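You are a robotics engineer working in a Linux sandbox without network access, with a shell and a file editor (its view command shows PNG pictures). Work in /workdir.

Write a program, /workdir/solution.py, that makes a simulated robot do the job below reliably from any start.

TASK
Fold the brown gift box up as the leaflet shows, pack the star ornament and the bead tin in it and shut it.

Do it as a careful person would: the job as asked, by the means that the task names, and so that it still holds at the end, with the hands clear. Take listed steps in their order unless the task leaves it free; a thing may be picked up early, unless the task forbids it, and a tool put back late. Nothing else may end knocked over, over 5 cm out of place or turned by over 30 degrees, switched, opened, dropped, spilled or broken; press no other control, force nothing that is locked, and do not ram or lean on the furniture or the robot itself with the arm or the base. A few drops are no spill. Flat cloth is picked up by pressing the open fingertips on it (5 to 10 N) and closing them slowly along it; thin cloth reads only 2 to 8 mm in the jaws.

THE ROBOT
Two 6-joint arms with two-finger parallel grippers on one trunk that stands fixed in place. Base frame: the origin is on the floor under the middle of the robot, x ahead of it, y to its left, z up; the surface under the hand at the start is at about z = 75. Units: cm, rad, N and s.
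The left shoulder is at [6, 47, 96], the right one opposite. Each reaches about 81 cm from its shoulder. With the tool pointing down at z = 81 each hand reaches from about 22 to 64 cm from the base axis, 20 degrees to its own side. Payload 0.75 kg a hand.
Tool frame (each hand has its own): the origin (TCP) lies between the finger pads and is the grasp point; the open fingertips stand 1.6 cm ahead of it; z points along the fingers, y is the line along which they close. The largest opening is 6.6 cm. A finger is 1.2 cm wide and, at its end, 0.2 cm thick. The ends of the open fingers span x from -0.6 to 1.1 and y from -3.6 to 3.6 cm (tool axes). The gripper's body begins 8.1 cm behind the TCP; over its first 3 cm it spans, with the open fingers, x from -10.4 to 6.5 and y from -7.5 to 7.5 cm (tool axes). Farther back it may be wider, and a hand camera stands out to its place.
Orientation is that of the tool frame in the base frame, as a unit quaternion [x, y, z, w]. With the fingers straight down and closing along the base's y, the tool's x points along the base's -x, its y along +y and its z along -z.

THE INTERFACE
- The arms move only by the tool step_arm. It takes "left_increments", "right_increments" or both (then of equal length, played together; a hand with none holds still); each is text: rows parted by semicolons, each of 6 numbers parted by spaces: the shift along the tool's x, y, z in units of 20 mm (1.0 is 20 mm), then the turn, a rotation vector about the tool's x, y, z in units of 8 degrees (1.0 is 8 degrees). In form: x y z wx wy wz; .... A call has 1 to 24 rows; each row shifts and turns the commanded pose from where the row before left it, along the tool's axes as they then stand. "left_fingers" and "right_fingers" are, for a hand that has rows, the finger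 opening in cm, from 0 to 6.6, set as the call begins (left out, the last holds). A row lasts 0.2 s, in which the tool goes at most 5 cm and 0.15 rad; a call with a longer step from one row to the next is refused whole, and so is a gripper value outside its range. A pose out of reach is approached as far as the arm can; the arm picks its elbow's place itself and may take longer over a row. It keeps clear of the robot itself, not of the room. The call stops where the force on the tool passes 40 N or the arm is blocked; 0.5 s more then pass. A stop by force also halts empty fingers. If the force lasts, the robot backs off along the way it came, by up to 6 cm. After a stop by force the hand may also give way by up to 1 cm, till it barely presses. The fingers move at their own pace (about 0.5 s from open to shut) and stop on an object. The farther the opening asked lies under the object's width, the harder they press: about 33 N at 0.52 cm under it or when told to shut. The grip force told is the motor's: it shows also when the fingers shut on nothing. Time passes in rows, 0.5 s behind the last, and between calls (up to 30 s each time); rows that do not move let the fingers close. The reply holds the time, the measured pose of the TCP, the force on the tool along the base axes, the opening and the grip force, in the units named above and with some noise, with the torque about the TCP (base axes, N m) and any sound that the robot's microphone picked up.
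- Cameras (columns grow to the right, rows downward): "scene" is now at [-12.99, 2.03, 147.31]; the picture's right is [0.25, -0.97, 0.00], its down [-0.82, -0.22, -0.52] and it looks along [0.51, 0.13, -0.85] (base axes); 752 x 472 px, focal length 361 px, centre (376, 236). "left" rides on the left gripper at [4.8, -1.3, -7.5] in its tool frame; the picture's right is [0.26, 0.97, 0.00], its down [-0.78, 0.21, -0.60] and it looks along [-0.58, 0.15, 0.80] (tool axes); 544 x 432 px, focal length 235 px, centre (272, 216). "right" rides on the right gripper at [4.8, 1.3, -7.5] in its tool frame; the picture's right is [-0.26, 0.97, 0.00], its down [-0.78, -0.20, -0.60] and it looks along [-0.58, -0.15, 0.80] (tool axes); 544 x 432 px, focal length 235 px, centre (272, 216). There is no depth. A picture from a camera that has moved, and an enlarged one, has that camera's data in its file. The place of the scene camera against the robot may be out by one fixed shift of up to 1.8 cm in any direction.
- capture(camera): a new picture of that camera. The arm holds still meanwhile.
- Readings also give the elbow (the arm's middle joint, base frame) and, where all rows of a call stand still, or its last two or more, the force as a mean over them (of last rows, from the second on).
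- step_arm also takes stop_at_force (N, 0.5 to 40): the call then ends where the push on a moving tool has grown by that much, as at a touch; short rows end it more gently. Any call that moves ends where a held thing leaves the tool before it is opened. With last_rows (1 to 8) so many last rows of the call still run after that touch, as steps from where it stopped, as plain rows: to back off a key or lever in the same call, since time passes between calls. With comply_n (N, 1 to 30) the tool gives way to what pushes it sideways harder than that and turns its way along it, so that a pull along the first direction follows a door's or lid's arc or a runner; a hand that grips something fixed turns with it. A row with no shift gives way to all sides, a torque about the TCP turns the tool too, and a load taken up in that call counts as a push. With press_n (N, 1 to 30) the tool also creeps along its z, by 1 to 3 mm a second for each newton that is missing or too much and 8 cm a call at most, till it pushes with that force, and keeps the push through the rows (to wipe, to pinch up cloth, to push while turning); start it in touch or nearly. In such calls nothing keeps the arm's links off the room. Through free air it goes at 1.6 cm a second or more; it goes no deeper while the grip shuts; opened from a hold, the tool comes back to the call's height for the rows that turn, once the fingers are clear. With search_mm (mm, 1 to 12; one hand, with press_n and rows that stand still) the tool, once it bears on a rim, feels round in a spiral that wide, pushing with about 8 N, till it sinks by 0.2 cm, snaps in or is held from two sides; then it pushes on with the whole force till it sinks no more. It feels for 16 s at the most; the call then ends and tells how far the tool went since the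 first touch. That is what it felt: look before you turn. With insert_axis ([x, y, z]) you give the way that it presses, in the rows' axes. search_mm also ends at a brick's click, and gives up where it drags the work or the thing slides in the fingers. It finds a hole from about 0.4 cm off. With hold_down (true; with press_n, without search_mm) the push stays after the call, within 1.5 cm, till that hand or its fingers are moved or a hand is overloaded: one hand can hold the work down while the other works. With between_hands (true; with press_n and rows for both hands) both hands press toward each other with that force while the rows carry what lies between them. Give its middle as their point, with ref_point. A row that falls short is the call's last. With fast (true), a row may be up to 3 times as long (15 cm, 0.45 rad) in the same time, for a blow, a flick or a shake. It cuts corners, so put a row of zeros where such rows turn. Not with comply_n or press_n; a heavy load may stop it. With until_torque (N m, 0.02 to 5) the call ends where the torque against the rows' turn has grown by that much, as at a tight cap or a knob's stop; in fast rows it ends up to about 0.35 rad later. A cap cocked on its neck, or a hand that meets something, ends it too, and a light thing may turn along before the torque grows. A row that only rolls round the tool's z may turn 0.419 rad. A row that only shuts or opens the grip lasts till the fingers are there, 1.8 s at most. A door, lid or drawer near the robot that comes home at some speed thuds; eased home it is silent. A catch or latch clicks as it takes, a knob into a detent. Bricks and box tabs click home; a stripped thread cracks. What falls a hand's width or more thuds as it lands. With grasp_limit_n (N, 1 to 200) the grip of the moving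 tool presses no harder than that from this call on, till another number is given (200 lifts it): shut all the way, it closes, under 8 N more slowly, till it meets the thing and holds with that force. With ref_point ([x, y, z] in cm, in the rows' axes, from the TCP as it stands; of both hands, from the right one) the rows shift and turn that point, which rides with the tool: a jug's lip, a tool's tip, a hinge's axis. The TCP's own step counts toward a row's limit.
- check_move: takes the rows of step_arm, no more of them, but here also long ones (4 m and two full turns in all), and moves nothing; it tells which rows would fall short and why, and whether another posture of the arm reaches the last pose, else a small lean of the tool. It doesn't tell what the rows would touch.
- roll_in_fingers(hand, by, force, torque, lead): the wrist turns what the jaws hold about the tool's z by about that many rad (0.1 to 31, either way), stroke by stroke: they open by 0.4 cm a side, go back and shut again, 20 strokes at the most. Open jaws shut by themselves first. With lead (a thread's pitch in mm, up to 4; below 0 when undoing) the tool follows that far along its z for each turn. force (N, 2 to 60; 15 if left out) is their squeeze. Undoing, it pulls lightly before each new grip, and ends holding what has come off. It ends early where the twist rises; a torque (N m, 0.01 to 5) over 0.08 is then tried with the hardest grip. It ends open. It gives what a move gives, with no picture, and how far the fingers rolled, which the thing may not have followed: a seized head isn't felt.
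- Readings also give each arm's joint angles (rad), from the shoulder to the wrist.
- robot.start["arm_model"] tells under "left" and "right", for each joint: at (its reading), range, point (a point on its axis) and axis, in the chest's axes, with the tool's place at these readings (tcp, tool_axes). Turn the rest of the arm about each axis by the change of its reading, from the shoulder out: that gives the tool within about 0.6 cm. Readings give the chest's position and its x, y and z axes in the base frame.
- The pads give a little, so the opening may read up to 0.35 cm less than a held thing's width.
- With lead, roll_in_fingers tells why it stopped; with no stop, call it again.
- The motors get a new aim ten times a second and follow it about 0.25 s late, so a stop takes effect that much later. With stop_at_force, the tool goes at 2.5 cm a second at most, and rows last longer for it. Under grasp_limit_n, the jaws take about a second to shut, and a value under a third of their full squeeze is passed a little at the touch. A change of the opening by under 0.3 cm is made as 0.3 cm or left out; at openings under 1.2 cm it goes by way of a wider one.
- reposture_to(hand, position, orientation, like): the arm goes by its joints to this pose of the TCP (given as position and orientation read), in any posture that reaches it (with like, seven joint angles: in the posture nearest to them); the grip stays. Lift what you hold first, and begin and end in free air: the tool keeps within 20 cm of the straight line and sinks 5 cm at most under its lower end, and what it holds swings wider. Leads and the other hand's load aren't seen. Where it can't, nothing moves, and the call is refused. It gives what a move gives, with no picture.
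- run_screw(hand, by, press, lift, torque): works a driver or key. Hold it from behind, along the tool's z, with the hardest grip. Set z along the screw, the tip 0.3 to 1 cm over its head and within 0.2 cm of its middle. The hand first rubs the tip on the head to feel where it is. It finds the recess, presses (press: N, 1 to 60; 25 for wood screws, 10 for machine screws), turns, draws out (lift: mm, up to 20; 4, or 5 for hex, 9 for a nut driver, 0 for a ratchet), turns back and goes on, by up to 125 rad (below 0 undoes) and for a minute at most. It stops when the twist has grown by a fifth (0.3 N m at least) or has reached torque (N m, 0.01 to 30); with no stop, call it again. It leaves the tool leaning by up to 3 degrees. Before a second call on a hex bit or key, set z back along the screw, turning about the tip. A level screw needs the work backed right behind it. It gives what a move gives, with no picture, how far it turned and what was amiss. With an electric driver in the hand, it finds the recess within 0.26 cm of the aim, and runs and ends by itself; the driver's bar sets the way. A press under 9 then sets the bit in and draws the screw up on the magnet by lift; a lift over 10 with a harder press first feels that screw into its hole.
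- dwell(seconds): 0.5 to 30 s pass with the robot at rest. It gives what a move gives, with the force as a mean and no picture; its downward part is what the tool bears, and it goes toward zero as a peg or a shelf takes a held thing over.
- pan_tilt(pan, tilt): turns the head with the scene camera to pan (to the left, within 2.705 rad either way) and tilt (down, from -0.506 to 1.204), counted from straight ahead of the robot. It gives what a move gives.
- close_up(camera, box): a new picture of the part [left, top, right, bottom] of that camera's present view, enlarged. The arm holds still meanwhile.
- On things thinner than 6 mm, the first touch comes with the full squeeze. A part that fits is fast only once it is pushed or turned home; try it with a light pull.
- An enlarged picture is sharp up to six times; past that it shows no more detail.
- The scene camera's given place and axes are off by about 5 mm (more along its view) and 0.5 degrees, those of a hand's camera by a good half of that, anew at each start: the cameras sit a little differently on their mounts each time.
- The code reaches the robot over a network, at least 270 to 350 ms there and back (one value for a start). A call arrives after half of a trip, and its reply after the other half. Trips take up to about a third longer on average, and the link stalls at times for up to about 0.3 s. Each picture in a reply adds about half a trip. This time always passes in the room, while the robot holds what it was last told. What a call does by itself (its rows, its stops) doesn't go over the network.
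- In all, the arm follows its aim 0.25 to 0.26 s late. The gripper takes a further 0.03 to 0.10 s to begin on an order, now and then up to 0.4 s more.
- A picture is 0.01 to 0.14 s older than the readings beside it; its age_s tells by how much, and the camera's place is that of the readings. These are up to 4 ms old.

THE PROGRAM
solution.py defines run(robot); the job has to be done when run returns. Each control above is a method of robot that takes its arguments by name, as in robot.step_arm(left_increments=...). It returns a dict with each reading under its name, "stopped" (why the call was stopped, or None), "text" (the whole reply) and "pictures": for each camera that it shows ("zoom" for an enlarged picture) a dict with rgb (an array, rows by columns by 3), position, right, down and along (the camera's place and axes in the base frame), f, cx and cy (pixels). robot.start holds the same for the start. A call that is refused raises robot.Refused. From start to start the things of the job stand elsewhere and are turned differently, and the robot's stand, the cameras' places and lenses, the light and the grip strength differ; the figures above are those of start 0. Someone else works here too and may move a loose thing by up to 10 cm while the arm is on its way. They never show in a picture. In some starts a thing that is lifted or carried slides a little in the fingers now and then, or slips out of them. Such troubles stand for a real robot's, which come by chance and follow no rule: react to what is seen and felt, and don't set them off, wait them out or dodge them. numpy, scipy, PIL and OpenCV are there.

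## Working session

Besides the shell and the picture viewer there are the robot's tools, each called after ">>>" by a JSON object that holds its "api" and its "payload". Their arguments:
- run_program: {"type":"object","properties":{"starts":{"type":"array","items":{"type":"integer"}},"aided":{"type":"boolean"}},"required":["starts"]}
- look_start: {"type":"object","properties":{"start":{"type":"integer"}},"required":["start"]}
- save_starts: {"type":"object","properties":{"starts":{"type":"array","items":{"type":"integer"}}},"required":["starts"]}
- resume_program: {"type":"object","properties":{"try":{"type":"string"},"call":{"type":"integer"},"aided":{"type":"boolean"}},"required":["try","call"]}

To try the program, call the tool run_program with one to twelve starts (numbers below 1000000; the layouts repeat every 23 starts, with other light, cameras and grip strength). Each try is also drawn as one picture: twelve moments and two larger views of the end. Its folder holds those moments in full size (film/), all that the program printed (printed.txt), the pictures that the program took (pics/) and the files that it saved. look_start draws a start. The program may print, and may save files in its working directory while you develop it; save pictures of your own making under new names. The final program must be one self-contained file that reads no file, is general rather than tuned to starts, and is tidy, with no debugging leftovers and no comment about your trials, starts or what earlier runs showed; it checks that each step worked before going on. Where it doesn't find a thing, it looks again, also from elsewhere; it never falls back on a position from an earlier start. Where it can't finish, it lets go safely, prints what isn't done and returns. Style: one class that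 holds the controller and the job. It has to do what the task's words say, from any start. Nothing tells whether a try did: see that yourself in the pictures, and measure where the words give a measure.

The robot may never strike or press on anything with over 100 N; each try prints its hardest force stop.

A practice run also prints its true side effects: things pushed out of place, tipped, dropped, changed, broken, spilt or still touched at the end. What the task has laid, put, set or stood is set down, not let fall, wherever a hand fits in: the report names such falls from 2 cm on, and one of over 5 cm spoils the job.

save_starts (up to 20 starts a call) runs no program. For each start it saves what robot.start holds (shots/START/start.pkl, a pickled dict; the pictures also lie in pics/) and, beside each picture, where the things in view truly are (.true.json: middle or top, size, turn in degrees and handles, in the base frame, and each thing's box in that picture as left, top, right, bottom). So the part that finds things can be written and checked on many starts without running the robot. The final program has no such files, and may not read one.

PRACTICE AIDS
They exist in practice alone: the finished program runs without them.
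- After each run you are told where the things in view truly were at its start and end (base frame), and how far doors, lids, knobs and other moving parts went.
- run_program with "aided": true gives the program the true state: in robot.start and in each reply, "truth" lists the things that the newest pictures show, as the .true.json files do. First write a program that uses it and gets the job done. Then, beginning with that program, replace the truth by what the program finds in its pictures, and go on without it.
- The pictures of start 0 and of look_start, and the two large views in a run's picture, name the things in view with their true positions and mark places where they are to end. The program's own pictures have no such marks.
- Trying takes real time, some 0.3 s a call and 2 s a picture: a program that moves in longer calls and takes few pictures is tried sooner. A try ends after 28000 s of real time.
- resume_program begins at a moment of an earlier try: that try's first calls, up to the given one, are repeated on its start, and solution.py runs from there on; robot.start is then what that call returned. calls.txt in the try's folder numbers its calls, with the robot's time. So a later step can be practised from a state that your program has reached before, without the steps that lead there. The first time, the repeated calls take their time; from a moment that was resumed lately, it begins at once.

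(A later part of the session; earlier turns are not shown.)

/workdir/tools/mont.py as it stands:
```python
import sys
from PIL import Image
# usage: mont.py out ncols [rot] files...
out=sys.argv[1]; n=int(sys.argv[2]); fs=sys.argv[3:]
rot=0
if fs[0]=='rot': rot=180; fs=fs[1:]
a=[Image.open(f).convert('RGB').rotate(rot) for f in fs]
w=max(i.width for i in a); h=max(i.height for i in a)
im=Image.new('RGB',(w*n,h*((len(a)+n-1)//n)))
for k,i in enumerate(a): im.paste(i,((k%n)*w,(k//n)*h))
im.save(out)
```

>>> {"api": "run_program", "payload": {"starts": [0], "aided": true}}

```text
start 0: the program crashed; ended at 175 s after 98 calls; force stops 0; side effects: none; picture: runs/031_start0/film.png
truly, at the start (base frame, cm): brown gift box middle [42.7, -3.7, 75.1], turned 168.0 degrees; star ornament middle [35.1, 19.8, 76.4], turned -58.0 degrees; brown gift box inside top [42.7, -3.9, 75.3], turned 168.0 degrees; bead tin middle [43.7, 23.2, 76.4], turned -68.0 degrees; brown gift box right back ear middle [30.6, -12.1, 75.1], turned to 0.0 degrees (shut 90.0, open 0.0); ornament board middle [39.5, 21.5, 75.3], turned -68.0 degrees; brown gift box right side middle [32.7, -1.6, 75.1], turned to -0.0 degrees (shut 90.0, open 0.0); brown gift box right front ear middle [35.0, 8.9, 75.1], turned to -0.0 degrees (shut 90.0, open 0.0); brown gift box back wall middle [40.5, -14.2, 75.1], turned to -0.0 degrees (shut 90.0, open 0.0); brown gift box inner wall middle [46.1, 12.4, 75.1], turned to 0.0 degrees (shut 90.0, open 0.0); brown gift box right lid wing middle [29.4, -22.6, 75.1], turned to 0.0 degrees (shut 90.0, open 0.0); brown gift box wall top middle [45.5, 9.6, 75.1], turned to -0.0 degrees (shut 90.0, open 0.0); brown gift box front wall middle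 [44.9, 6.8, 75.1], turned to -0.0 degrees (shut 90.0, open 0.0); folded yellow t-shirt middle [40.0, 41.5, 78.1], turned -89.0 degrees; brown gift box lid middle [38.4, -24.2, 75.1], turned to 0.0 degrees (shut 90.0, open 0.0); folded red t-shirt middle [41.0, 41.9, 76.0], turned -91.0 degrees
truly, at the end (base frame, cm): brown gift box middle [38.4, 5.3, 75.9], turned -165.0 degrees; star ornament middle [34.6, 22.5, 76.4], turned -27.0 degrees; brown gift box inside top [38.4, 5.1, 76.0], turned -165.0 degrees; bead tin middle [43.6, 23.4, 76.4], turned -71.0 degrees; brown gift box right back ear middle [34.5, -6.4, 78.0], turned to 37.5 degrees (shut 90.0, open 0.0); brown gift box back wall middle [41.2, -5.0, 75.2], turned to 3.7 degrees (shut 90.0, open 0.0); brown gift box right side middle [30.2, 2.9, 78.3], turned to 71.0 degrees (shut 90.0, open 0.0); brown gift box right lid wing middle [35.1, -17.6, 75.2], turned to 1.0 degrees (shut 90.0, open 0.0); brown gift box lid middle [43.8, -14.9, 75.1], turned to 0.9 degrees (shut 90.0, open 0.0); brown gift box left back ear middle [49.5, -2.9, 77.4], turned to 0.0 degrees (shut 90.0, open 0.0); brown gift box left side middle [46.7, 7.3, 78.3], turned to 68.8 degrees (shut 90.0, open 0.0); brown gift box right front ear middle [27.4, 13.2, 79.1], turned to -0.3 degrees (shut 90.0, open 0.0); brown gift box left lid wing middle [52.8, -12.8, 75.2], turned to 0.3 degrees (shut 90.0, open 0.0); brown gift box front wall middle [35.6, 15.6, 76.8], turned to 2.0 degrees (shut 90.0, open 0.0); brown gift box lid flap middle [46.4, -24.3, 75.2], turned to 0.0 degrees (shut 90.0, open 0.0); brown gift box wall top middle [34.8, 18.4, 77.1], turned to 1.9 degrees (shut 90.0, open 0.0)
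truly, parts that move: brown gift box right back ear turns from 90 (shut) to 0 (open) degrees: 0 at the start, -2.5 to 74.9 on the way, 37.5 at the end; brown gift box right side turns from 90 (shut) to 0 (open) degrees: -0 at the start, -0 to 89.9 on the way, 71 at the end; brown gift box right front ear turns from 90 (shut) to 0 (open) degrees: -0 at the start, -0.7 to 0.5 on the way, -0.3 at the end; brown gift box back wall turns from 90 (shut) to 0 (open) degrees: -0 at the start, -0.9 to 4.6 on the way, 3.7 at the end; brown gift box inner wall turns from 90 (shut) to 0 (open) degrees: 0 at the start, 0 to 0 on the way, 0 at the end; brown gift box right lid wing turns from 90 (shut) to 0 (open) degrees: 0 at the start, 0 to 1 on the way, 1 at the end; brown gift box wall top turns from 90 (shut) to 0 (open) degrees: -0 at the start, -0.1 to 4.5 on the way, 1.9 at the end; brown gift box front wall turns from 90 (shut) to 0 (open) degrees: -0 at the start, -0 to 2 on the way, 2 at the end
2, 'front': 2.0, 'top': 1.8} op 6.59 0.0 miss [ 0.17 -0.06 -0.09]
shut box [38.9, -0.4, 75.2] -166.0 0 {'bearR': 50.9, 'sideR': 86.9, 'sideL': 68.9, 'front': 2.0, 'top': 2.9} op 1.09 0.2 miss [-0.46 -0.68 -0.1 ]
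rest box [38.7, 0.9, 75.2] -166.0 1 {'bearR': 24.3, 'sideR': 71.0, 'sideL': 68.8, 'front': 2.0, 'top': 1.8} op 6.59 0.0 miss [-0.11  0.08 -0.28]
bearR A [ -8.45 -11.28   0.  ] P [-6.92 -4.86  0.  ] w 1.2 margin 0.39173794853811245
down box [38.5, 2.1, 75.6] -165.0 3 {'bearR': 27.1, 'back': 2.7, 'sideR': 72.0, 'sideL': 68.8, 'front': 2.0, 'top': 4.5} op 6.59 0.0 miss [ 0.19  0.23 -0.05]
shut box [38.3, 3.5, 75.7] -163.0 4 {'bearR': 74.8, 'back': 4.0, 'sideR': 74.0, 'sideL': 68.8, 'front': 2.0, 'top': 4.2} op 1.01 0.0 miss [ 0.36 -1.68 -0.11]
rest box [38.4, 5.3, 75.9] -165.0 5 {'bearR': 37.5, 'back': 3.7, 'sideR': 71.0, 'sideL': 68.8, 'front': 2.0, 'top': 1.9} op 6.55 0.1 miss [ 0.33 -0.03 -0.31]
bearL A [ 10.06 -11.18   0.  ] P [ 4.79 -7.21  0.  ] w 1.5095514296689498 margin -0.19677449647438205
Traceback (most recent call last):
  File "solution.py", line 12, in run
    for e1 in (90,135,145): d.ear(name,'right',e1)
                            ~~~~~^^^^^^^^^^^^^^^^^
  File "/workdir/job.py", line 37, in ear
    s.travel(h,pose(7,6.6),f=6.6,z=86); s.locate(h)
    ~~~~~~~~^^^^^^^^^^^^^^^^^^^^^^^^^^
  File "/workdir/prim.py", line 47, in travel
    s.go(h,*way,f=f,free=True,step=4.4,turn=7.6)
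    ~~~~^^^^^^^^^^^^^^^^^^^^^^^^^^^^^^^^^^^^^^^^
  File "/workdir/lib2.py", line 84, in go
    def go(s,h,*way,f=None,**kw): return s.move({h:way},{h:f},**kw)
                                         ~~~~~~^^^^^^^^^^^^^^^^^^^^
  File "/workdir/lib2.py", line 79, in move
    plans={h:s.plan(h,w,step,turn) for h,w in ways.items()}
             ~~~~~~^^^^^^^^^^^^^^^
  File "/workdir/lib2.py", line 39, in plan
    if slack<.3 or q[2]<.2 or q[4]<.25 or (q<arm.LIMITS[:,0]+.03).any() or (q>arm.LIMITS[:,1]-.03).any() or np.abs(q-q0).max()>1: raise Short(f'{h} {q} slack {slack} p {p}')
                                                                                                                                  ^^^^^^^^^^^^^^^^^^^^^^^^^^^^^^^^^^^^^^^^^^^
lib2.Short: right [ 0.87  1.13  0.38 -0.05  1.63 -0.15] slack 0.2547753956573189 p [45.58 -1.68 85.05]
```

```bash
cd /workdir; head -42 runs/031_start0/printed.txt | cut -c1-200; cd runs/031_start0; ls r*.png | wc -l; python ../../tools/mont.py ../../m.png 3 $(ls r*.png | tail -9); python -c "
import cv2; i=cv2.imread('../../m.png'); cv2.imwrite('../../m.png',cv2.resize(i,None,fx=.7,fy=.7))"
```

```text
 box [42.7, -3.7, 75.1] 168.0 0 {}
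sideL site right 6.0 5 -1 margin 0.14
rolled box [42.5, -3.9, 75.1] 167.0 0 {'sideL': 41.5} op 4.8 9.4 miss [ 0.14 -0.61 -0.43]
rest box [42.1, -3.8, 75.1] 167.0 0 {'sideL': 17.3} op 6.08 0.1 miss [ 0.15 -0.17  0.05]
gathered box [42.5, -3.6, 75.2] 166.0 0 {'sideL': 89.1} op 0.2 33.3 miss [ 0.32 -0.07  0.39]
r 3.557541414628821
bent box [37.0, -7.2, 75.2] 175.0 1 {'sideL': 89.4, 'sideR': 1.1} op 0.2 33.1 miss [ 0.08 -0.03  0.3 ]
rest box [37.1, -6.9, 75.2] 175.0 0 {'sideL': 70.7, 'sideR': 1.1} op 2.96 0.0 miss [ 0.01 -0.01  0.11]
sideR site right 0.0 0 1 margin 0.05
rolled box [37.1, -6.9, 75.1] 175.0 0 {'sideR': 46.9, 'sideL': 70.7} op 5.19 4.9 miss [ 0.08 -0.06 -0.29]
rest box [37.1, -6.9, 75.1] 175.0 0 {'sideR': 19.3, 'sideL': 70.7} op 6.08 0.1 miss [0.01 0.29 0.12]
gathered box [37.0, -6.4, 75.2] 175.0 1 {'sideR': 88.6, 'sideL': 69.9} op 0.2 30.6 miss [-0.15  0.25  0.22]
r 3.2375880038786335
bent box [37.2, -6.8, 75.2] 175.0 0 {'sideR': 89.4, 'sideL': 69.7} op 0.2 30.8 miss [0.18 0.04 0.09]
rest box [37.1, -7.0, 75.2] 175.0 0 {'sideR': 71.1, 'sideL': 69.7} op 3.0 0.0 miss [ 0.34 -0.04 -0.1 ]
CKPT sides call 60 t 124.5
bearR A [ -9.91 -11.18   0.  ] P [-4.64 -7.21  0.  ] w 1.5095514296689498 margin 0.2535309998908241
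down box [37.4, -6.9, 75.1] 175.0 0 {'sideR': 69.9, 'sideL': 69.6} op 6.59 0.1 miss [-0.11 -0.07 -0.15]
shut box [38.7, -5.4, 75.1] 175.0 0 {'bearR': 10.5, 'sideR': 89.9, 'sideL': 69.3} op 1.4 0.0 miss [-1.04 -0.39 -0.15]
rest box [40.5, -4.0, 75.2] 175.0 0 {'sideR': 71.0, 'sideL': 69.2} op 6.59 0.2 miss [-0.21  0.07 -0.16]
bearR A [ -9.87 -11.2    0.  ] P [-6.56 -5.49  0.  ] w 1.2 margin 0.3863960474651904
down box [40.1, -2.2, 75.1] -174.0 0 {'sideR': 55.9, 'sideL': 69.2, 'front': 2.0, 'top': 1.8} op 6.59 0.0 miss [ 0.17 -0.06 -0.09]
shut box [38.9, -0.4, 75.2] -166.0 0 {'bearR': 50.9, 'sideR': 86.9, 'sideL': 68.9, 'front': 2.0, 'top': 2.9} op 1.09 0.2 miss [-0.46 -0.68 -0.1 ]
rest box [38.7, 0.9, 75.2] -166.0 1 {'bearR': 24.3, 'sideR': 71.0, 'sideL': 68.8, 'front': 2.0, 'top': 1.8} op 6.59 0.0 miss [-0.11  0.08 -0.28]
bearR A [ -8.45 -11.28   0.  ] P [-6.92 -4.86  0.  ] w 1.2 margin 0.39173794853811245
down box [38.5, 2.1, 75.6] -165.0 3 {'bearR': 27.1, 'back': 2.7, 'sideR': 72.0, 'sideL': 68.8, 'front': 2.0, 'top': 4.5} op 6.59 0.0 miss [ 0.19  0.23 -0.05]
shut box [38.3, 3.5, 75.7] -163.0 4 {'bearR': 74.8, 'back': 4.0, 'sideR': 74.0, 'sideL': 68.8, 'front': 2.0, 'top': 4.2} op 1.01 0.0 miss [ 0.36 -1.68 -0.11]
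rest box [38.4, 5.3, 75.9] -165.0 5 {'bearR': 37.5, 'back': 3.7, 'sideR': 71.0, 'sideL': 68.8, 'front': 2.0, 'top': 1.9} op 6.55 0.1 miss [ 0.33 -0.03 -0.31]
bearL A [ 10.06 -11.18   0.  ] P [ 4.79 -7.21  0.  ] w 1.5095514296689498 margin -0.19677449647438205
Traceback (most recent call last):
  File "solution.py", line 12, in run
    for e1 in (90,135,145): d.ear(name,'right',e1)
                            ~~~~~^^^^^^^^^^^^^^^^^
  File "/workdir/job.py", line 37, in ear
    s.travel(h,pose(7,6.6),f=6.6,z=86); s.locate(h)
    ~~~~~~~~^^^^^^^^^^^^^^^^^^^^^^^^^^
  File "/workdir/prim.py", line 47, in travel
    s.go(h,*way,f=f,free=True,step=4.4,turn=7.6)
19
```

View /workdir/m.png

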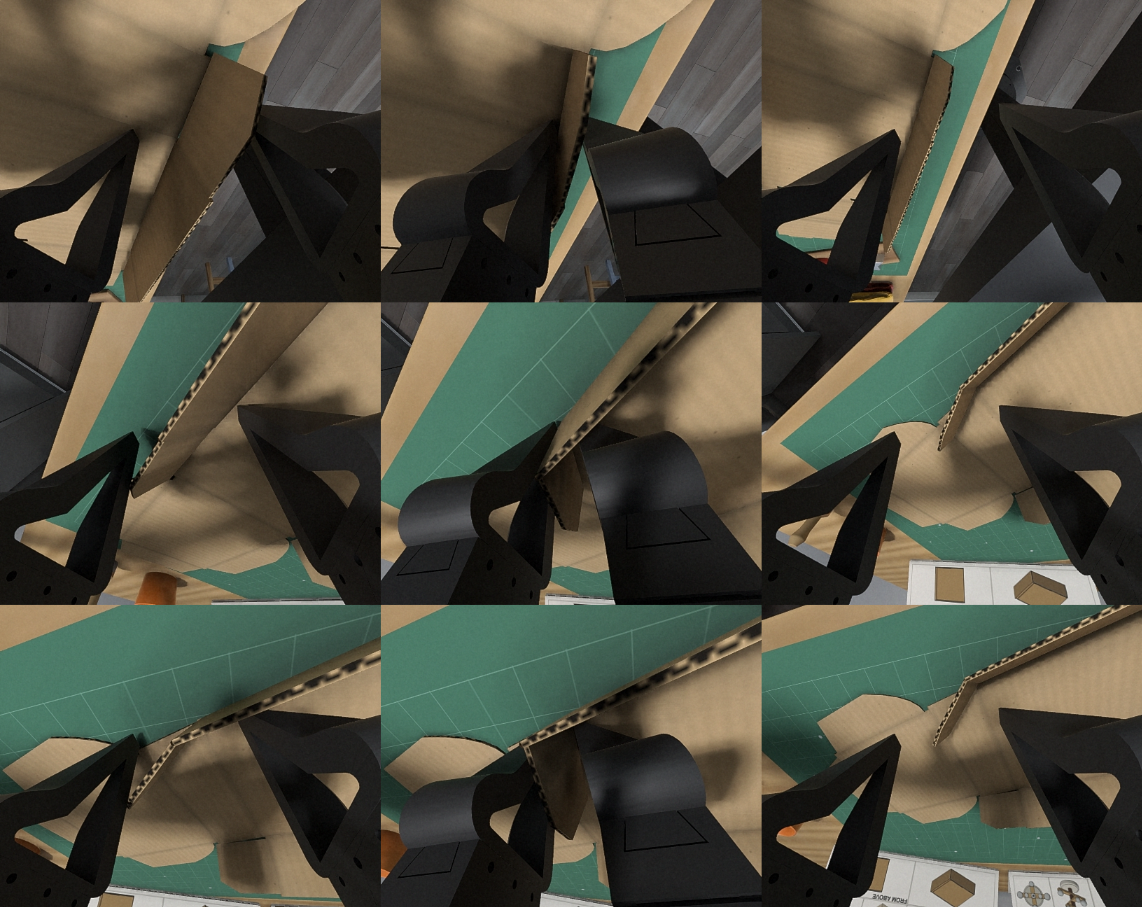

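```bash
cd /workdir; ls; wc -l *.py tools/*
```

```text
__pycache__
arm.py
box.py
dev.py
job.py
kin.py
lib.py
lib2.py
m.png
pics
prim.py
runs
shots
solution.py
start0
tools
     20 arm.py
    137 box.py
     19 dev.py
     41 job.py
     31 kin.py
    111 lib.py
    156 lib2.py
     76 prim.py
     13 solution.py
      0 tools/__pycache__
     19 tools/geo.py
     16 tools/lay.py
     29 tools/mock.py
     11 tools/mont.py
      2 tools/out.sh
     15 tools/rect.py
     40 tools/tips.py
     15 tools/top.py
    751 totalwc: tools/__pycache__: Is a directory
```

```bash
cd /workdir; cat arm.py lib.py lib2.py
```

```text
import numpy as np
from scipy.spatial.transform import Rotation as Rot
UPPER,FORE,HAND,CRANK=30.585,30.0,19.98,0.1958
LIMITS=np.array([[-3.05,3.05],[-1.81,1.22],[.035,3.1],[-3.05,3.05],[-1.83,2.199],[-3.05,3.05]])
SH={'left':np.array([6,47,96.]),'right':np.array([6,-47,96.])}
def Rz(a): c,s=np.cos(a),np.sin(a); return np.array([[c,-s,0],[s,c,0],[0,0,1.]])
def Ry(a): c,s=np.cos(a),np.sin(a); return np.array([[c,0,s],[0,1,0],[-s,0,c]])
def fk(h,q,full=False):
    A=Rz(q[0]); e=SH[h]+UPPER*(A@Ry(q[1]+CRANK))[:,2]; B=A@Ry(q[1]+q[2]); w=e+FORE*B[:,2]
    C=B@Rz(q[3]); R=C@Ry(q[4])@Rz(q[5]); p=w+HAND*R[:,2]
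    if not full: return p,R
    return p,R,np.array([SH[h],SH[h],e,w,w,w]),np.array([A[:,2],A[:,1],A[:,1],B[:,2],C[:,1],R[:,2]])
def ik(h,p,R):
    w=p-HAND*R[:,2]-SH[h]; D=np.linalg.norm(w); slack=UPPER+FORE-D; D=min(D,UPPER+FORE-1e-6)
    g=np.arctan2(np.hypot(w[0],w[1]),w[2])
    a=g-np.arccos((UPPER**2+D*D-FORE**2)/(2*UPPER*D)); b=g+np.arccos((FORE**2+D*D-UPPER**2)/(2*FORE*D))
    q0=np.arctan2(w[1],w[0]); M=(Rz(q0)@Ry(b)).T@R
    return np.array([q0,a-CRANK,b-a+CRANK,np.arctan2(M[1,2],M[0,2]),np.arccos(np.clip(M[2,2],-1,1)),np.arctan2(M[2,1],-M[2,0])]),slack
def jac(h,q):
    p,R,P,A=fk(h,q,True); return np.vstack([np.cross(A,p-P).T,A.T])
import numpy as np, cv2, pickle
from scipy.spatial.transform import Rotation as Rot
from scipy.optimize import least_squares
def unit(v):
    v=np.asarray(v,float); return v/np.linalg.norm(v)
def rot(axis,deg): return Rot.from_rotvec(unit(axis)*np.radians(deg)).as_matrix()
def frame(z,y):
    z=unit(z); y=np.asarray(y,float); y=unit(y-z*(y@z)); return np.column_stack([np.cross(y,z),y,z])
def rv(R): return Rot.from_matrix(R).as_rotvec()
class Dev:
    def __init__(s,robot):
        s.r=robot; s.last=robot.start; s.cmd={h:s.read(h) for h in ('left','right')}; s.n=0
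    def read(s,h):
        return np.array(s.last[h+'_position'],float), Rot.from_quat(s.last[h+'_orientation']).as_matrix()
    def force(s,h): return np.array(s.last[h+'_ft_force'])
    def rows(s,h,poses):
        p,R=s.cmd[h]; out=[]
        for q,Q in poses:
            out.append(np.r_[R.T@(q-p)/2, np.degrees(rv(R.T@Q))/8]); p,R=q,Q
        return ';'.join(' '.join('%.5f'%v for v in r) for r in out)
    def interp(s,a,b,step=3.0,ang=7.5,n=None):
        w=rv(a[1].T@b[1])
        if n is None: n=max(1,int(np.ceil(max(np.linalg.norm(b[0]-a[0])/step,np.degrees(np.linalg.norm(w))/ang))))
        return [(a[0]+(b[0]-a[0])*k/n, a[1]@Rot.from_rotvec(w*k/n).as_matrix()) for k in range(1,n+1)]
    def play(s,paths,fingers={},**kw):
        n=max(len(v) for v in paths.values())
        paths={h:list(v)+[v[-1]]*(n-len(v)) for h,v in paths.items()}
        for i in range(0,n,24):
            a=dict(kw)
            for h,v in paths.items():
                a[h+'_increments']=s.rows(h,v[i:i+24])
                if h in fingers: a[h+'_fingers']=fingers[h]
            s.last=s.r.step_arm(**a); s.n+=1
            for h,v in paths.items(): s.cmd[h]=v[i:i+24][-1]
            if s.last['stopped'] or 'out of reach' in s.last['text']:
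                print('STOPPED',s.last['stopped'])
                for h in paths: s.cmd[h]=s.read(h)
                return False
        return True
    def path(s,h,way,step=3.0,ang=7.5):
        out=[]; a=s.cmd[h]
        for p,R in way:
            b=(np.asarray(p,float),a[1] if R is None else R); out+=s.interp(a,b,step,ang); a=b
        return out
    def go(s,h,p,R=None,f=None,step=3.0,**kw):
        return s.play({h:s.path(h,[(p,R)],step)},{} if f is None else {h:f},**kw)
    def show(s,h,tag=''):
        p,R=s.read(h); q,Q=s.cmd[h]
        print(tag,h,'cmd',np.round(q,2),'read-cmd',np.round(p-q,2),'rot',np.round(np.degrees(rv(R@Q.T)),1),'F',s.force(h),'op',s.last[h+'_opening'],s.last[h+'_grasp_force'])
    def pic(s,cam,name=None,box=None):
        r=s.r.capture(camera=cam) if box is None else s.r.close_up(camera=cam,box=[int(b) for b in box]); s.n+=1
        p=r['pictures'][cam if box is None else 'zoom']
        if 'truth' in r: s.truth={t['name'].replace('brown gift box','').strip() or 'box':t for t in r['truth']}
        if name:
            cv2.imwrite(name+'.png',p['rgb'][...,::-1]); pickle.dump((p,{k:v for k,v in s.last.items() if k!='pictures'},r.get('truth')),open(name+'.pkl','wb'))
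        return p

from kin import Kin
import box as BX
from tools.tips import corners
np.set_printoptions(precision=2,suppress=True,linewidth=200)
UP=np.array([0,0,1.])
class Dev2(Dev):
    def __init__(s,robot):
        super().__init__(robot)
        s.kin={h:Kin(robot.start,h) for h in ('left','right')} if 'arm_model' in robot.start else None
        s.err={h:np.zeros(6) for h in ('left','right')}; s.mount={}; s.ang={}; s.op={'left':6.6,'right':6.6}
    def q(s,h): return np.array(s.last[h+'_joint angles'])[[0,1,3,4,5,6]]
    def calib(s,h,c):
        g=1 if h=='right' else -1
        right=np.array([-.2565*g,.9665,0]); along=unit([-.5765,-.153*g,.8027]); right=unit(right-along*(right@along))
        cam=dict(position=np.array([4.82,1.29*g,-7.45]),right=right,along=along,down=np.cross(along,right),f=c['f'],cx=c['cx'],cy=c['cy'])
        u=corners(c,h)
        if h=='left': u[:,0]=543-u[:,0]
        P=np.array([(.9,-3.33*g,1.6),(-.15,-3.33*g,1.6),(.92,3.33*g,1.6),(-.15,3.33*g,1.6)])
        r=least_squares(lambda t:(BX.proj(dict(cam,position=t),P)-u).ravel(),cam['position'],loss='soft_l1')
        print('mount',h,r.x,np.abs(r.fun).max()); cam['position']=r.x; s.mount[h]=cam
    def handpic(s,h,name=None):
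        c=s.pic(h,name); p,R=s.read(h); m=s.mount[h]
        c=dict(c,position=p+R@m['position'],right=R@m['right'],down=R@m['down'],along=R@m['along'])
        c['mask']=None
        dark=(cv2.GaussianBlur(c['rgb'],(0,0),1).max(2)<55).astype(np.uint8)
        c['mask']=cv2.dilate(cv2.morphologyEx(dark,cv2.MORPH_OPEN,np.ones((13,13))),np.ones((9,9))).astype('f')
        return c
    def setbox(s):
        t=s.truth['box']; s.B=BX.pose2(*t['centre'][:2],t['yaw']-180)
    def angles(s,tag='',cam='scene',name=None):
        s.pic(cam,name); N={'right side':'sideR','left side':'sideL','right front ear':'fearR','left front ear':'fearL','right back ear':'bearR','left back ear':'bearL','front wall':'front','wall top':'top','inner wall':'inner','back wall':'back','lid':'lid','lid flap':'flap','right lid wing':'wingR','left lid wing':'wingL'}
        a={N[k]:t['now'] for k,t in s.truth.items() if k in N}; s.ang.update(a); b=s.truth.get('box',{})
        print(tag,'box',b.get('centre'),b.get('yaw'),b.get('tilt'),{k:v for k,v in a.items() if abs(v)>.5})
    def locate(s,h,name=None,**kw):
        c=s.handpic(h); p,R=s.read(h); F=BX.frames(s.B,s.ang)
        x,i=BX.fit_cam(F,c,p,s.err[h],**kw); s.err[h]=x
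        print('err',h,x,i)
        if name: cv2.imwrite(name+'.png',BX.draw(F,BX.moved(c,x,p))[...,::-1])
    def W(s,p): return s.B[0]@np.asarray(p,float)+s.B[1]
    def V(s,v): return s.B[0]@np.asarray(v,float)
    def true(s,h):
        p,R=s.read(h); e=s.err[h]; return p+e[:3],Rot.from_rotvec(np.radians(e[3:])).as_matrix()@R
    def tipB(s,h,tip):
        p,R=s.true(h); return s.B[0].T@(p+R@np.asarray(tip)-s.B[1])
    def aim(s,h,pB,RB,tip):
        """command pose that puts tool point tip at box point pB"""
        R=s.B[0]@RB; p=s.W(pB)-R@np.asarray(tip,float); e=s.err[h]
        return p-e[:3],Rot.from_rotvec(-np.radians(e[3:])).as_matrix()@R
    def goB(s,h,pB,RB,tip,**kw): return s.go(h,*s.aim(h,pB,RB,tip),**kw)
    def play(s,paths,fingers={},**kw):
        ok=super().play(paths,fingers,**kw)
        extra=[l for l in s.last['text'].split('\n') if not l.startswith(('time_s','left_','right_','chest','head pan','left joints','right joints'))]
        if extra: print('TEXT',extra)
        return ok
import numpy as np, cv2, pickle
from scipy.spatial.transform import Rotation as Rot
from scipy.optimize import least_squares
import arm, box as BX
from tools.tips import corners
from lib import unit, rot, frame, rv
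np.set_printoptions(precision=2,suppress=True,linewidth=200)
HANDS=('left','right')
KP=np.array([95,230,180,55,80,20.])*100
UP=np.array([0,0,1.])
def exp(w): return Rot.from_rotvec(w).as_matrix()
class Short(Exception): pass
class Dev:
    def __init__(s,robot):
        s.r=robot; s.last=robot.start
        s.cmd={h:s.read(h) for h in HANDS}; s.q={h:s.joints(h) for h in HANDS}
        s.dir={h:np.zeros(6) for h in HANDS}; s.bias={h:np.zeros(6) for h in HANDS}
        s.load={h:np.zeros(3) for h in HANDS}
        s.x=np.zeros(44); s.P=np.diag(np.r_[np.tile(np.r_[.012,.01,.01,.04,.03,.03,.35,.35,.3,.008,.008,.008],2),np.full(20,1e-4)]**2); s.mount={}; s.ang={}; s.truth={}; s.log=[]
    def read(s,h): return np.array(s.last[h+'_position'],float), Rot.from_quat(s.last[h+'_orientation']).as_matrix()
    def joints(s,h): return arm.ik(h,*s.read(h))[0]
    def force(s,h): return np.array(s.last[h+'_ft_force'])
    def opening(s,h): return s.last[h+'_opening']
    def cal(s,h): i=12*HANDS.index(h); return s.x[i:i+6],s.x[i+6:i+9],s.x[i+9:i+12]
    def fk(s,h,q): dq,t,_=s.cal(h); p,R=arm.fk(h,q+dq); return p+t,R
    def ik(s,h,p,R): dq,t,_=s.cal(h); q,slack=arm.ik(h,p-t,R); return q-dq,slack-0*UP[0]
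    def true(s,h): return s.fk(h,s.joints(h))
    def goal(s,h): return s.fk(h,s.q[h])
    def band(s,h,q):
        p,R=arm.fk(h,q); return np.array([4,.25*np.hypot(*(p-arm.SH[h])[:2]),7.5,3,2,6])*1e-3
    def plan(s,h,way,step,turn):
        """way: list of (p,R[,F]) true poses -> list of (q,F)"""
        out=[]; p0,R0=s.goal(h); F0=s.load[h]; q0=s.q[h]
        for w in way:
            p,R=np.asarray(w[0],float),w[1]; F=np.asarray(w[2],float) if len(w)>2 else np.zeros(3)
            a=rv(R0.T@R); n=max(1,int(np.ceil(max(np.linalg.norm(p-p0)/step,np.degrees(np.linalg.norm(a))/turn,np.linalg.norm(F-F0)/6)-.05)))
            for k in range(1,n+1):
                f=k/n; q,slack=s.ik(h,p0+(p-p0)*f,R0@exp(a*f))
                if slack<.3 or q[2]<.2 or q[4]<.25 or (q<arm.LIMITS[:,0]+.03).any() or (q>arm.LIMITS[:,1]-.03).any() or np.abs(q-q0).max()>1: raise Short(f'{h} {q} slack {slack} p {p}')
                out.append((q,F0+(F-F0)*f)); q0=q
            p0,R0,F0=p,R,F
        return out
    def commands(s,h,plan):
        out=[]
        for q,F in plan:
            d=q-s.q[h]; tau=arm.jac(h,q)[:3].T@F/KP; b=s.band(h,q)
            s.dir[h]=np.clip(s.dir[h]+d/.002,-1,1); s.q[h]=q; s.load[h]=F
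            w=np.clip(np.abs(tau)/b,0,1)
            pose=arm.fk(h,q-s.bias[h]+tau+b*(s.dir[h]*(1-w*(np.abs(d)<.002))))
            out.append(pose)
        return out
    def send(s,paths,fingers,**kw):
        n=max(len(v) for v in paths.values()); fine={h:[] for h in paths}; prev=dict(s.cmd)
        for i in range(n):
            nxt={h:v[min(i,len(v)-1)] for h,v in paths.items()}; w={h:rv(prev[h][1].T@nxt[h][1]) for h in paths}
            m=max(int(max(np.linalg.norm(nxt[h][0]-prev[h][0])/4.9,np.linalg.norm(w[h])/.147))+1 for h in paths)
            for h in paths: fine[h]+=[(prev[h][0]+(nxt[h][0]-prev[h][0])*k/m,prev[h][1]@exp(w[h]*k/m)) for k in range(1,m+1)]
            prev=nxt
        paths=fine; n=max(len(v) for v in paths.values())
        for i in range(0,n,24):
            a=dict(kw)
            for h,v in paths.items():
                rows=[]
                for q,Q in (v+[v[-1]]*n)[i:min(n,i+24)]:
                    p,R=s.cmd[h]; rows.append(' '.join('%.5f'%x for x in np.r_[R.T@(q-p)/2,np.degrees(rv(R.T@Q))/8])); s.cmd[h]=q,Q
                a[h+'_increments']=';'.join(rows)
                if fingers.get(h) is not None: a[h+'_fingers']=fingers[h]
            s.last=s.r.step_arm(**a)
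            for h,v in paths.items(): s.log.append((h,[arm.ik(h,*w)[0] for w in (v+[v[-1]]*n)[i:min(n,i+24)]],s.joints(h),s.load[h].copy(),s.q[h].copy(),s.bias[h].copy()))
            pickle.dump(s.log,open('moves.pkl','wb'))
            extra=[l for l in s.last['text'].split('\n') if not l.startswith(('time_s','left_','right_','chest','head pan','left joints','right joints','stops so far'))]
            if extra: print('TEXT',extra)
            if s.last['stopped'] or 'out of reach' in s.last['text']:
                for h in paths: s.cmd[h]=s.read(h); s.q[h]=s.joints(h); s.dir[h]*=0; s.load[h]=np.zeros(3)
                return False
        return True
    def move(s,ways,fingers={},step=3.,turn=6.5,free=False,wait=0,**kw):
        q0={h:s.q[h] for h in ways}
        plans={h:s.plan(h,w,step,turn) for h,w in ways.items()}
        ok=s.send({h:s.commands(h,p+[p[-1]]*wait) for h,p in plans.items()},fingers,**kw)
        if ok and free:
            for h in ways: s.bias[h]=np.clip(s.bias[h]+.4*np.clip(s.joints(h)-s.q[h],-.02,.02)*(np.abs(s.q[h]-q0[h])>.01),-.04,.04)
        return ok
    def go(s,h,*way,f=None,**kw): return s.move({h:way},{h:f},**kw)
    def grip(s,h,f,rows=3,**kw): return s.send({h:[s.cmd[h]]*rows},{h:f},**kw)
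    def miss(s,h,tip=(0,0,1.6)):
        p,R=s.read(h); q,Q=arm.fk(h,s.q[h]); return p+R@tip-q-Q@tip
    def settle(s,h,*way,tol=.15,**kw):
        s.go(h,*way,free=True,**kw)
        for k in range(3):
            if np.linalg.norm(s.miss(h))<tol: break
            e=s.joints(h)-s.q[h]; s.dir[h]=np.where(np.abs(e)>.002,-np.sign(e),s.dir[h]); keep=s.bias[h]; s.bias[h]=keep+.8*e; s.go(h,way[-1]); s.bias[h]=keep+.3*e
    # ---- vision
    def pic(s,cam,name=None,box=None):
        r=s.r.capture(camera=cam) if box is None else s.r.close_up(camera=cam,box=[int(b) for b in box])
        p=r['pictures'][cam if box is None else 'zoom']; s.last=dict(s.last,**{k:v for k,v in r.items() if k!='pictures'})
        if 'truth' in r: s.truth={t['name'].replace('brown gift box','').strip() or 'box':t for t in r['truth']}
        if name: cv2.imwrite(name+'.png',p['rgb'][...,::-1])
        return p
    def calib(s,h,c):
        g=1 if h=='right' else -1
        right=np.array([-.2565*g,.9665,0]); along=unit([-.5765,-.153*g,.8027]); right=unit(right-along*(right@along))
        cam=dict(position=np.array([4.82,1.29*g,-7.45]),right=right,along=along,down=np.cross(along,right),f=c['f'],cx=c['cx'],cy=c['cy'])
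        u=corners(c,h)
        if h=='left': u[:,0]=543-u[:,0]
        P=np.array([(.9,-3.33*g,1.6),(-.15,-3.33*g,1.6),(.92,3.33*g,1.6),(-.15,3.33*g,1.6)])
        r=least_squares(lambda t:(BX.proj(dict(cam,position=t),P)-u).ravel(),cam['position'],loss='soft_l1')
        cam['position']=r.x; s.mount[h]=cam
    def handpic(s,h,name=None):
        c=s.pic(h,name); c=dict(c,hand=h,q=s.joints(h))
        dark=(cv2.GaussianBlur(c['rgb'],(0,0),1).max(2)<55).astype(np.uint8)
        c['mask']=cv2.dilate(cv2.morphologyEx(dark,cv2.MORPH_OPEN,np.ones((13,13))),np.ones((9,9))).astype('f')
        return BX.prep(c)
    def place(s,c):
        h=c['hand']; p,R=s.fk(h,c['q']); m=s.mount[h]; Q=R@exp(s.cal(h)[2])
        return dict(c,position=p+R@m['position'],right=Q@m['right'],down=Q@m['down'],along=Q@m['along'],tool=R)
    N={'right side':'sideR','left side':'sideL','right front ear':'fearR','left front ear':'fearL','right back ear':'bearR','left back ear':'bearL','front wall':'front','wall top':'top','inner wall':'inner','back wall':'back','lid':'lid','lid flap':'flap','right lid wing':'wingR','left lid wing':'wingL'}
    def absorb(s):
        a={s.N[k]:t['now'] for k,t in s.truth.items() if k in s.N}; s.ang.update(a); return a
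    def setbox(s):
        t=s.truth['box']; s.B=BX.pose2(*t['centre'][:2],t['yaw']-180)
    def angles(s,tag='',cam='scene',name=None):
        s.pic(cam,name); a=s.absorb(); b=s.truth.get('box',{})
        print(tag,'box',b.get('centre'),b.get('yaw'),b.get('tilt'),{k:v for k,v in a.items() if abs(v)>1})
    def locate(s,h,name=None,reaches=(25,14,8,5,3)):
        """aided: box and angles from truth, arm calibration from picture"""
        c=s.handpic(h); s.absorb()
        if 'box' in s.truth: s.setbox()
        F=BX.frames(s.B,s.ang); i0=12*HANDS.index(h); idx=np.arange(i0,i0+12)
        x0=s.x[idx].copy(); P0=s.P[np.ix_(idx,idx)]+np.diag(np.r_[np.full(6,.001),np.full(3,.06),np.full(3,.001)]**2); I0=np.linalg.inv(P0)
        for reach in reaches:
            M=BX.match(F,s.place(c),reach)
            W=np.vstack([L@F[n][0].T+F[n][1] for n,L,*_ in M]); N=np.vstack([m[2] for m in M]); U=np.vstack([m[3] for m in M])
            for it in range(2):
                k=s.place(c); r=((BX.proj(k,W)-U)*N).sum(1); d=W-k['position']; z=d@k['along']
                g=(N[:,:1]*k['right']+N[:,1:]*k['down']); G=k['f']/z[:,None]*(g-k['along']*((g*d).sum(1)/z)[:,None])
                dq,t,_=s.cal(h); _,_,Pj,Aj=arm.fk(h,c['q']+dq,True)
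                J=-np.c_[np.stack([(G*np.cross(a,W-p-t)).sum(1) for p,a in zip(Pj,Aj)],1),G,np.stack([(G*np.cross(a,d)).sum(1) for a in k['tool'].T],1)]
                w=1/(1+(r/max(.6,reach/4))**2)/9
                H=J.T@(J*w[:,None])+I0; s.x[idx]-=np.linalg.solve(H,J.T@(w*r)+I0@(s.x[idx]-x0))
        s.P[np.ix_(idx,idx)]=np.linalg.inv(H)
        if name: cv2.imwrite(name+'.png',BX.draw(F,s.place(c))[...,::-1])
        return len(r),int((np.abs(r)<1).sum())
    def rec(s,tag,h):
        c=s.handpic(h); a=s.absorb(); b=s.truth.get('box',{})
        if b: s.setbox()
        print(tag,'box',b.get('centre'),b.get('yaw'),b.get('tilt'),{k:v for k,v in a.items() if abs(v)>1},'op',s.opening(h),s.last[h+'_grasp_force'],'miss',s.B[0].T@s.miss(h))
        s.n=getattr(s,'n',0)+1; k=s.place(c)
        cv2.imwrite('r%02d.png'%s.n,c['rgb'][...,::-1])
        pickle.dump(dict(cam={a:k[a] for a in ('position','right','down','along','f','cx','cy','hand','q')},op=s.opening(h),ang=dict(s.ang),B=s.B,truth=s.truth,tag=tag,x=s.x.copy(),mount=s.mount[h]),open('r%02d.pkl'%s.n,'wb'))
    def W(s,p): return s.B[0]@np.asarray(p,float)+s.B[1]
    def V(s,v): return s.B[0]@np.asarray(v,float)
    def at(s,pB,RB,tip,F=(0,0,0)):
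        R=s.B[0]@RB; return s.W(pB)-R@np.asarray(tip,float),R,s.V(F)
    def tipB(s,h,tip):
        p,R=s.true(h); return s.B[0].T@(p+R@np.asarray(tip)-s.B[1])
```

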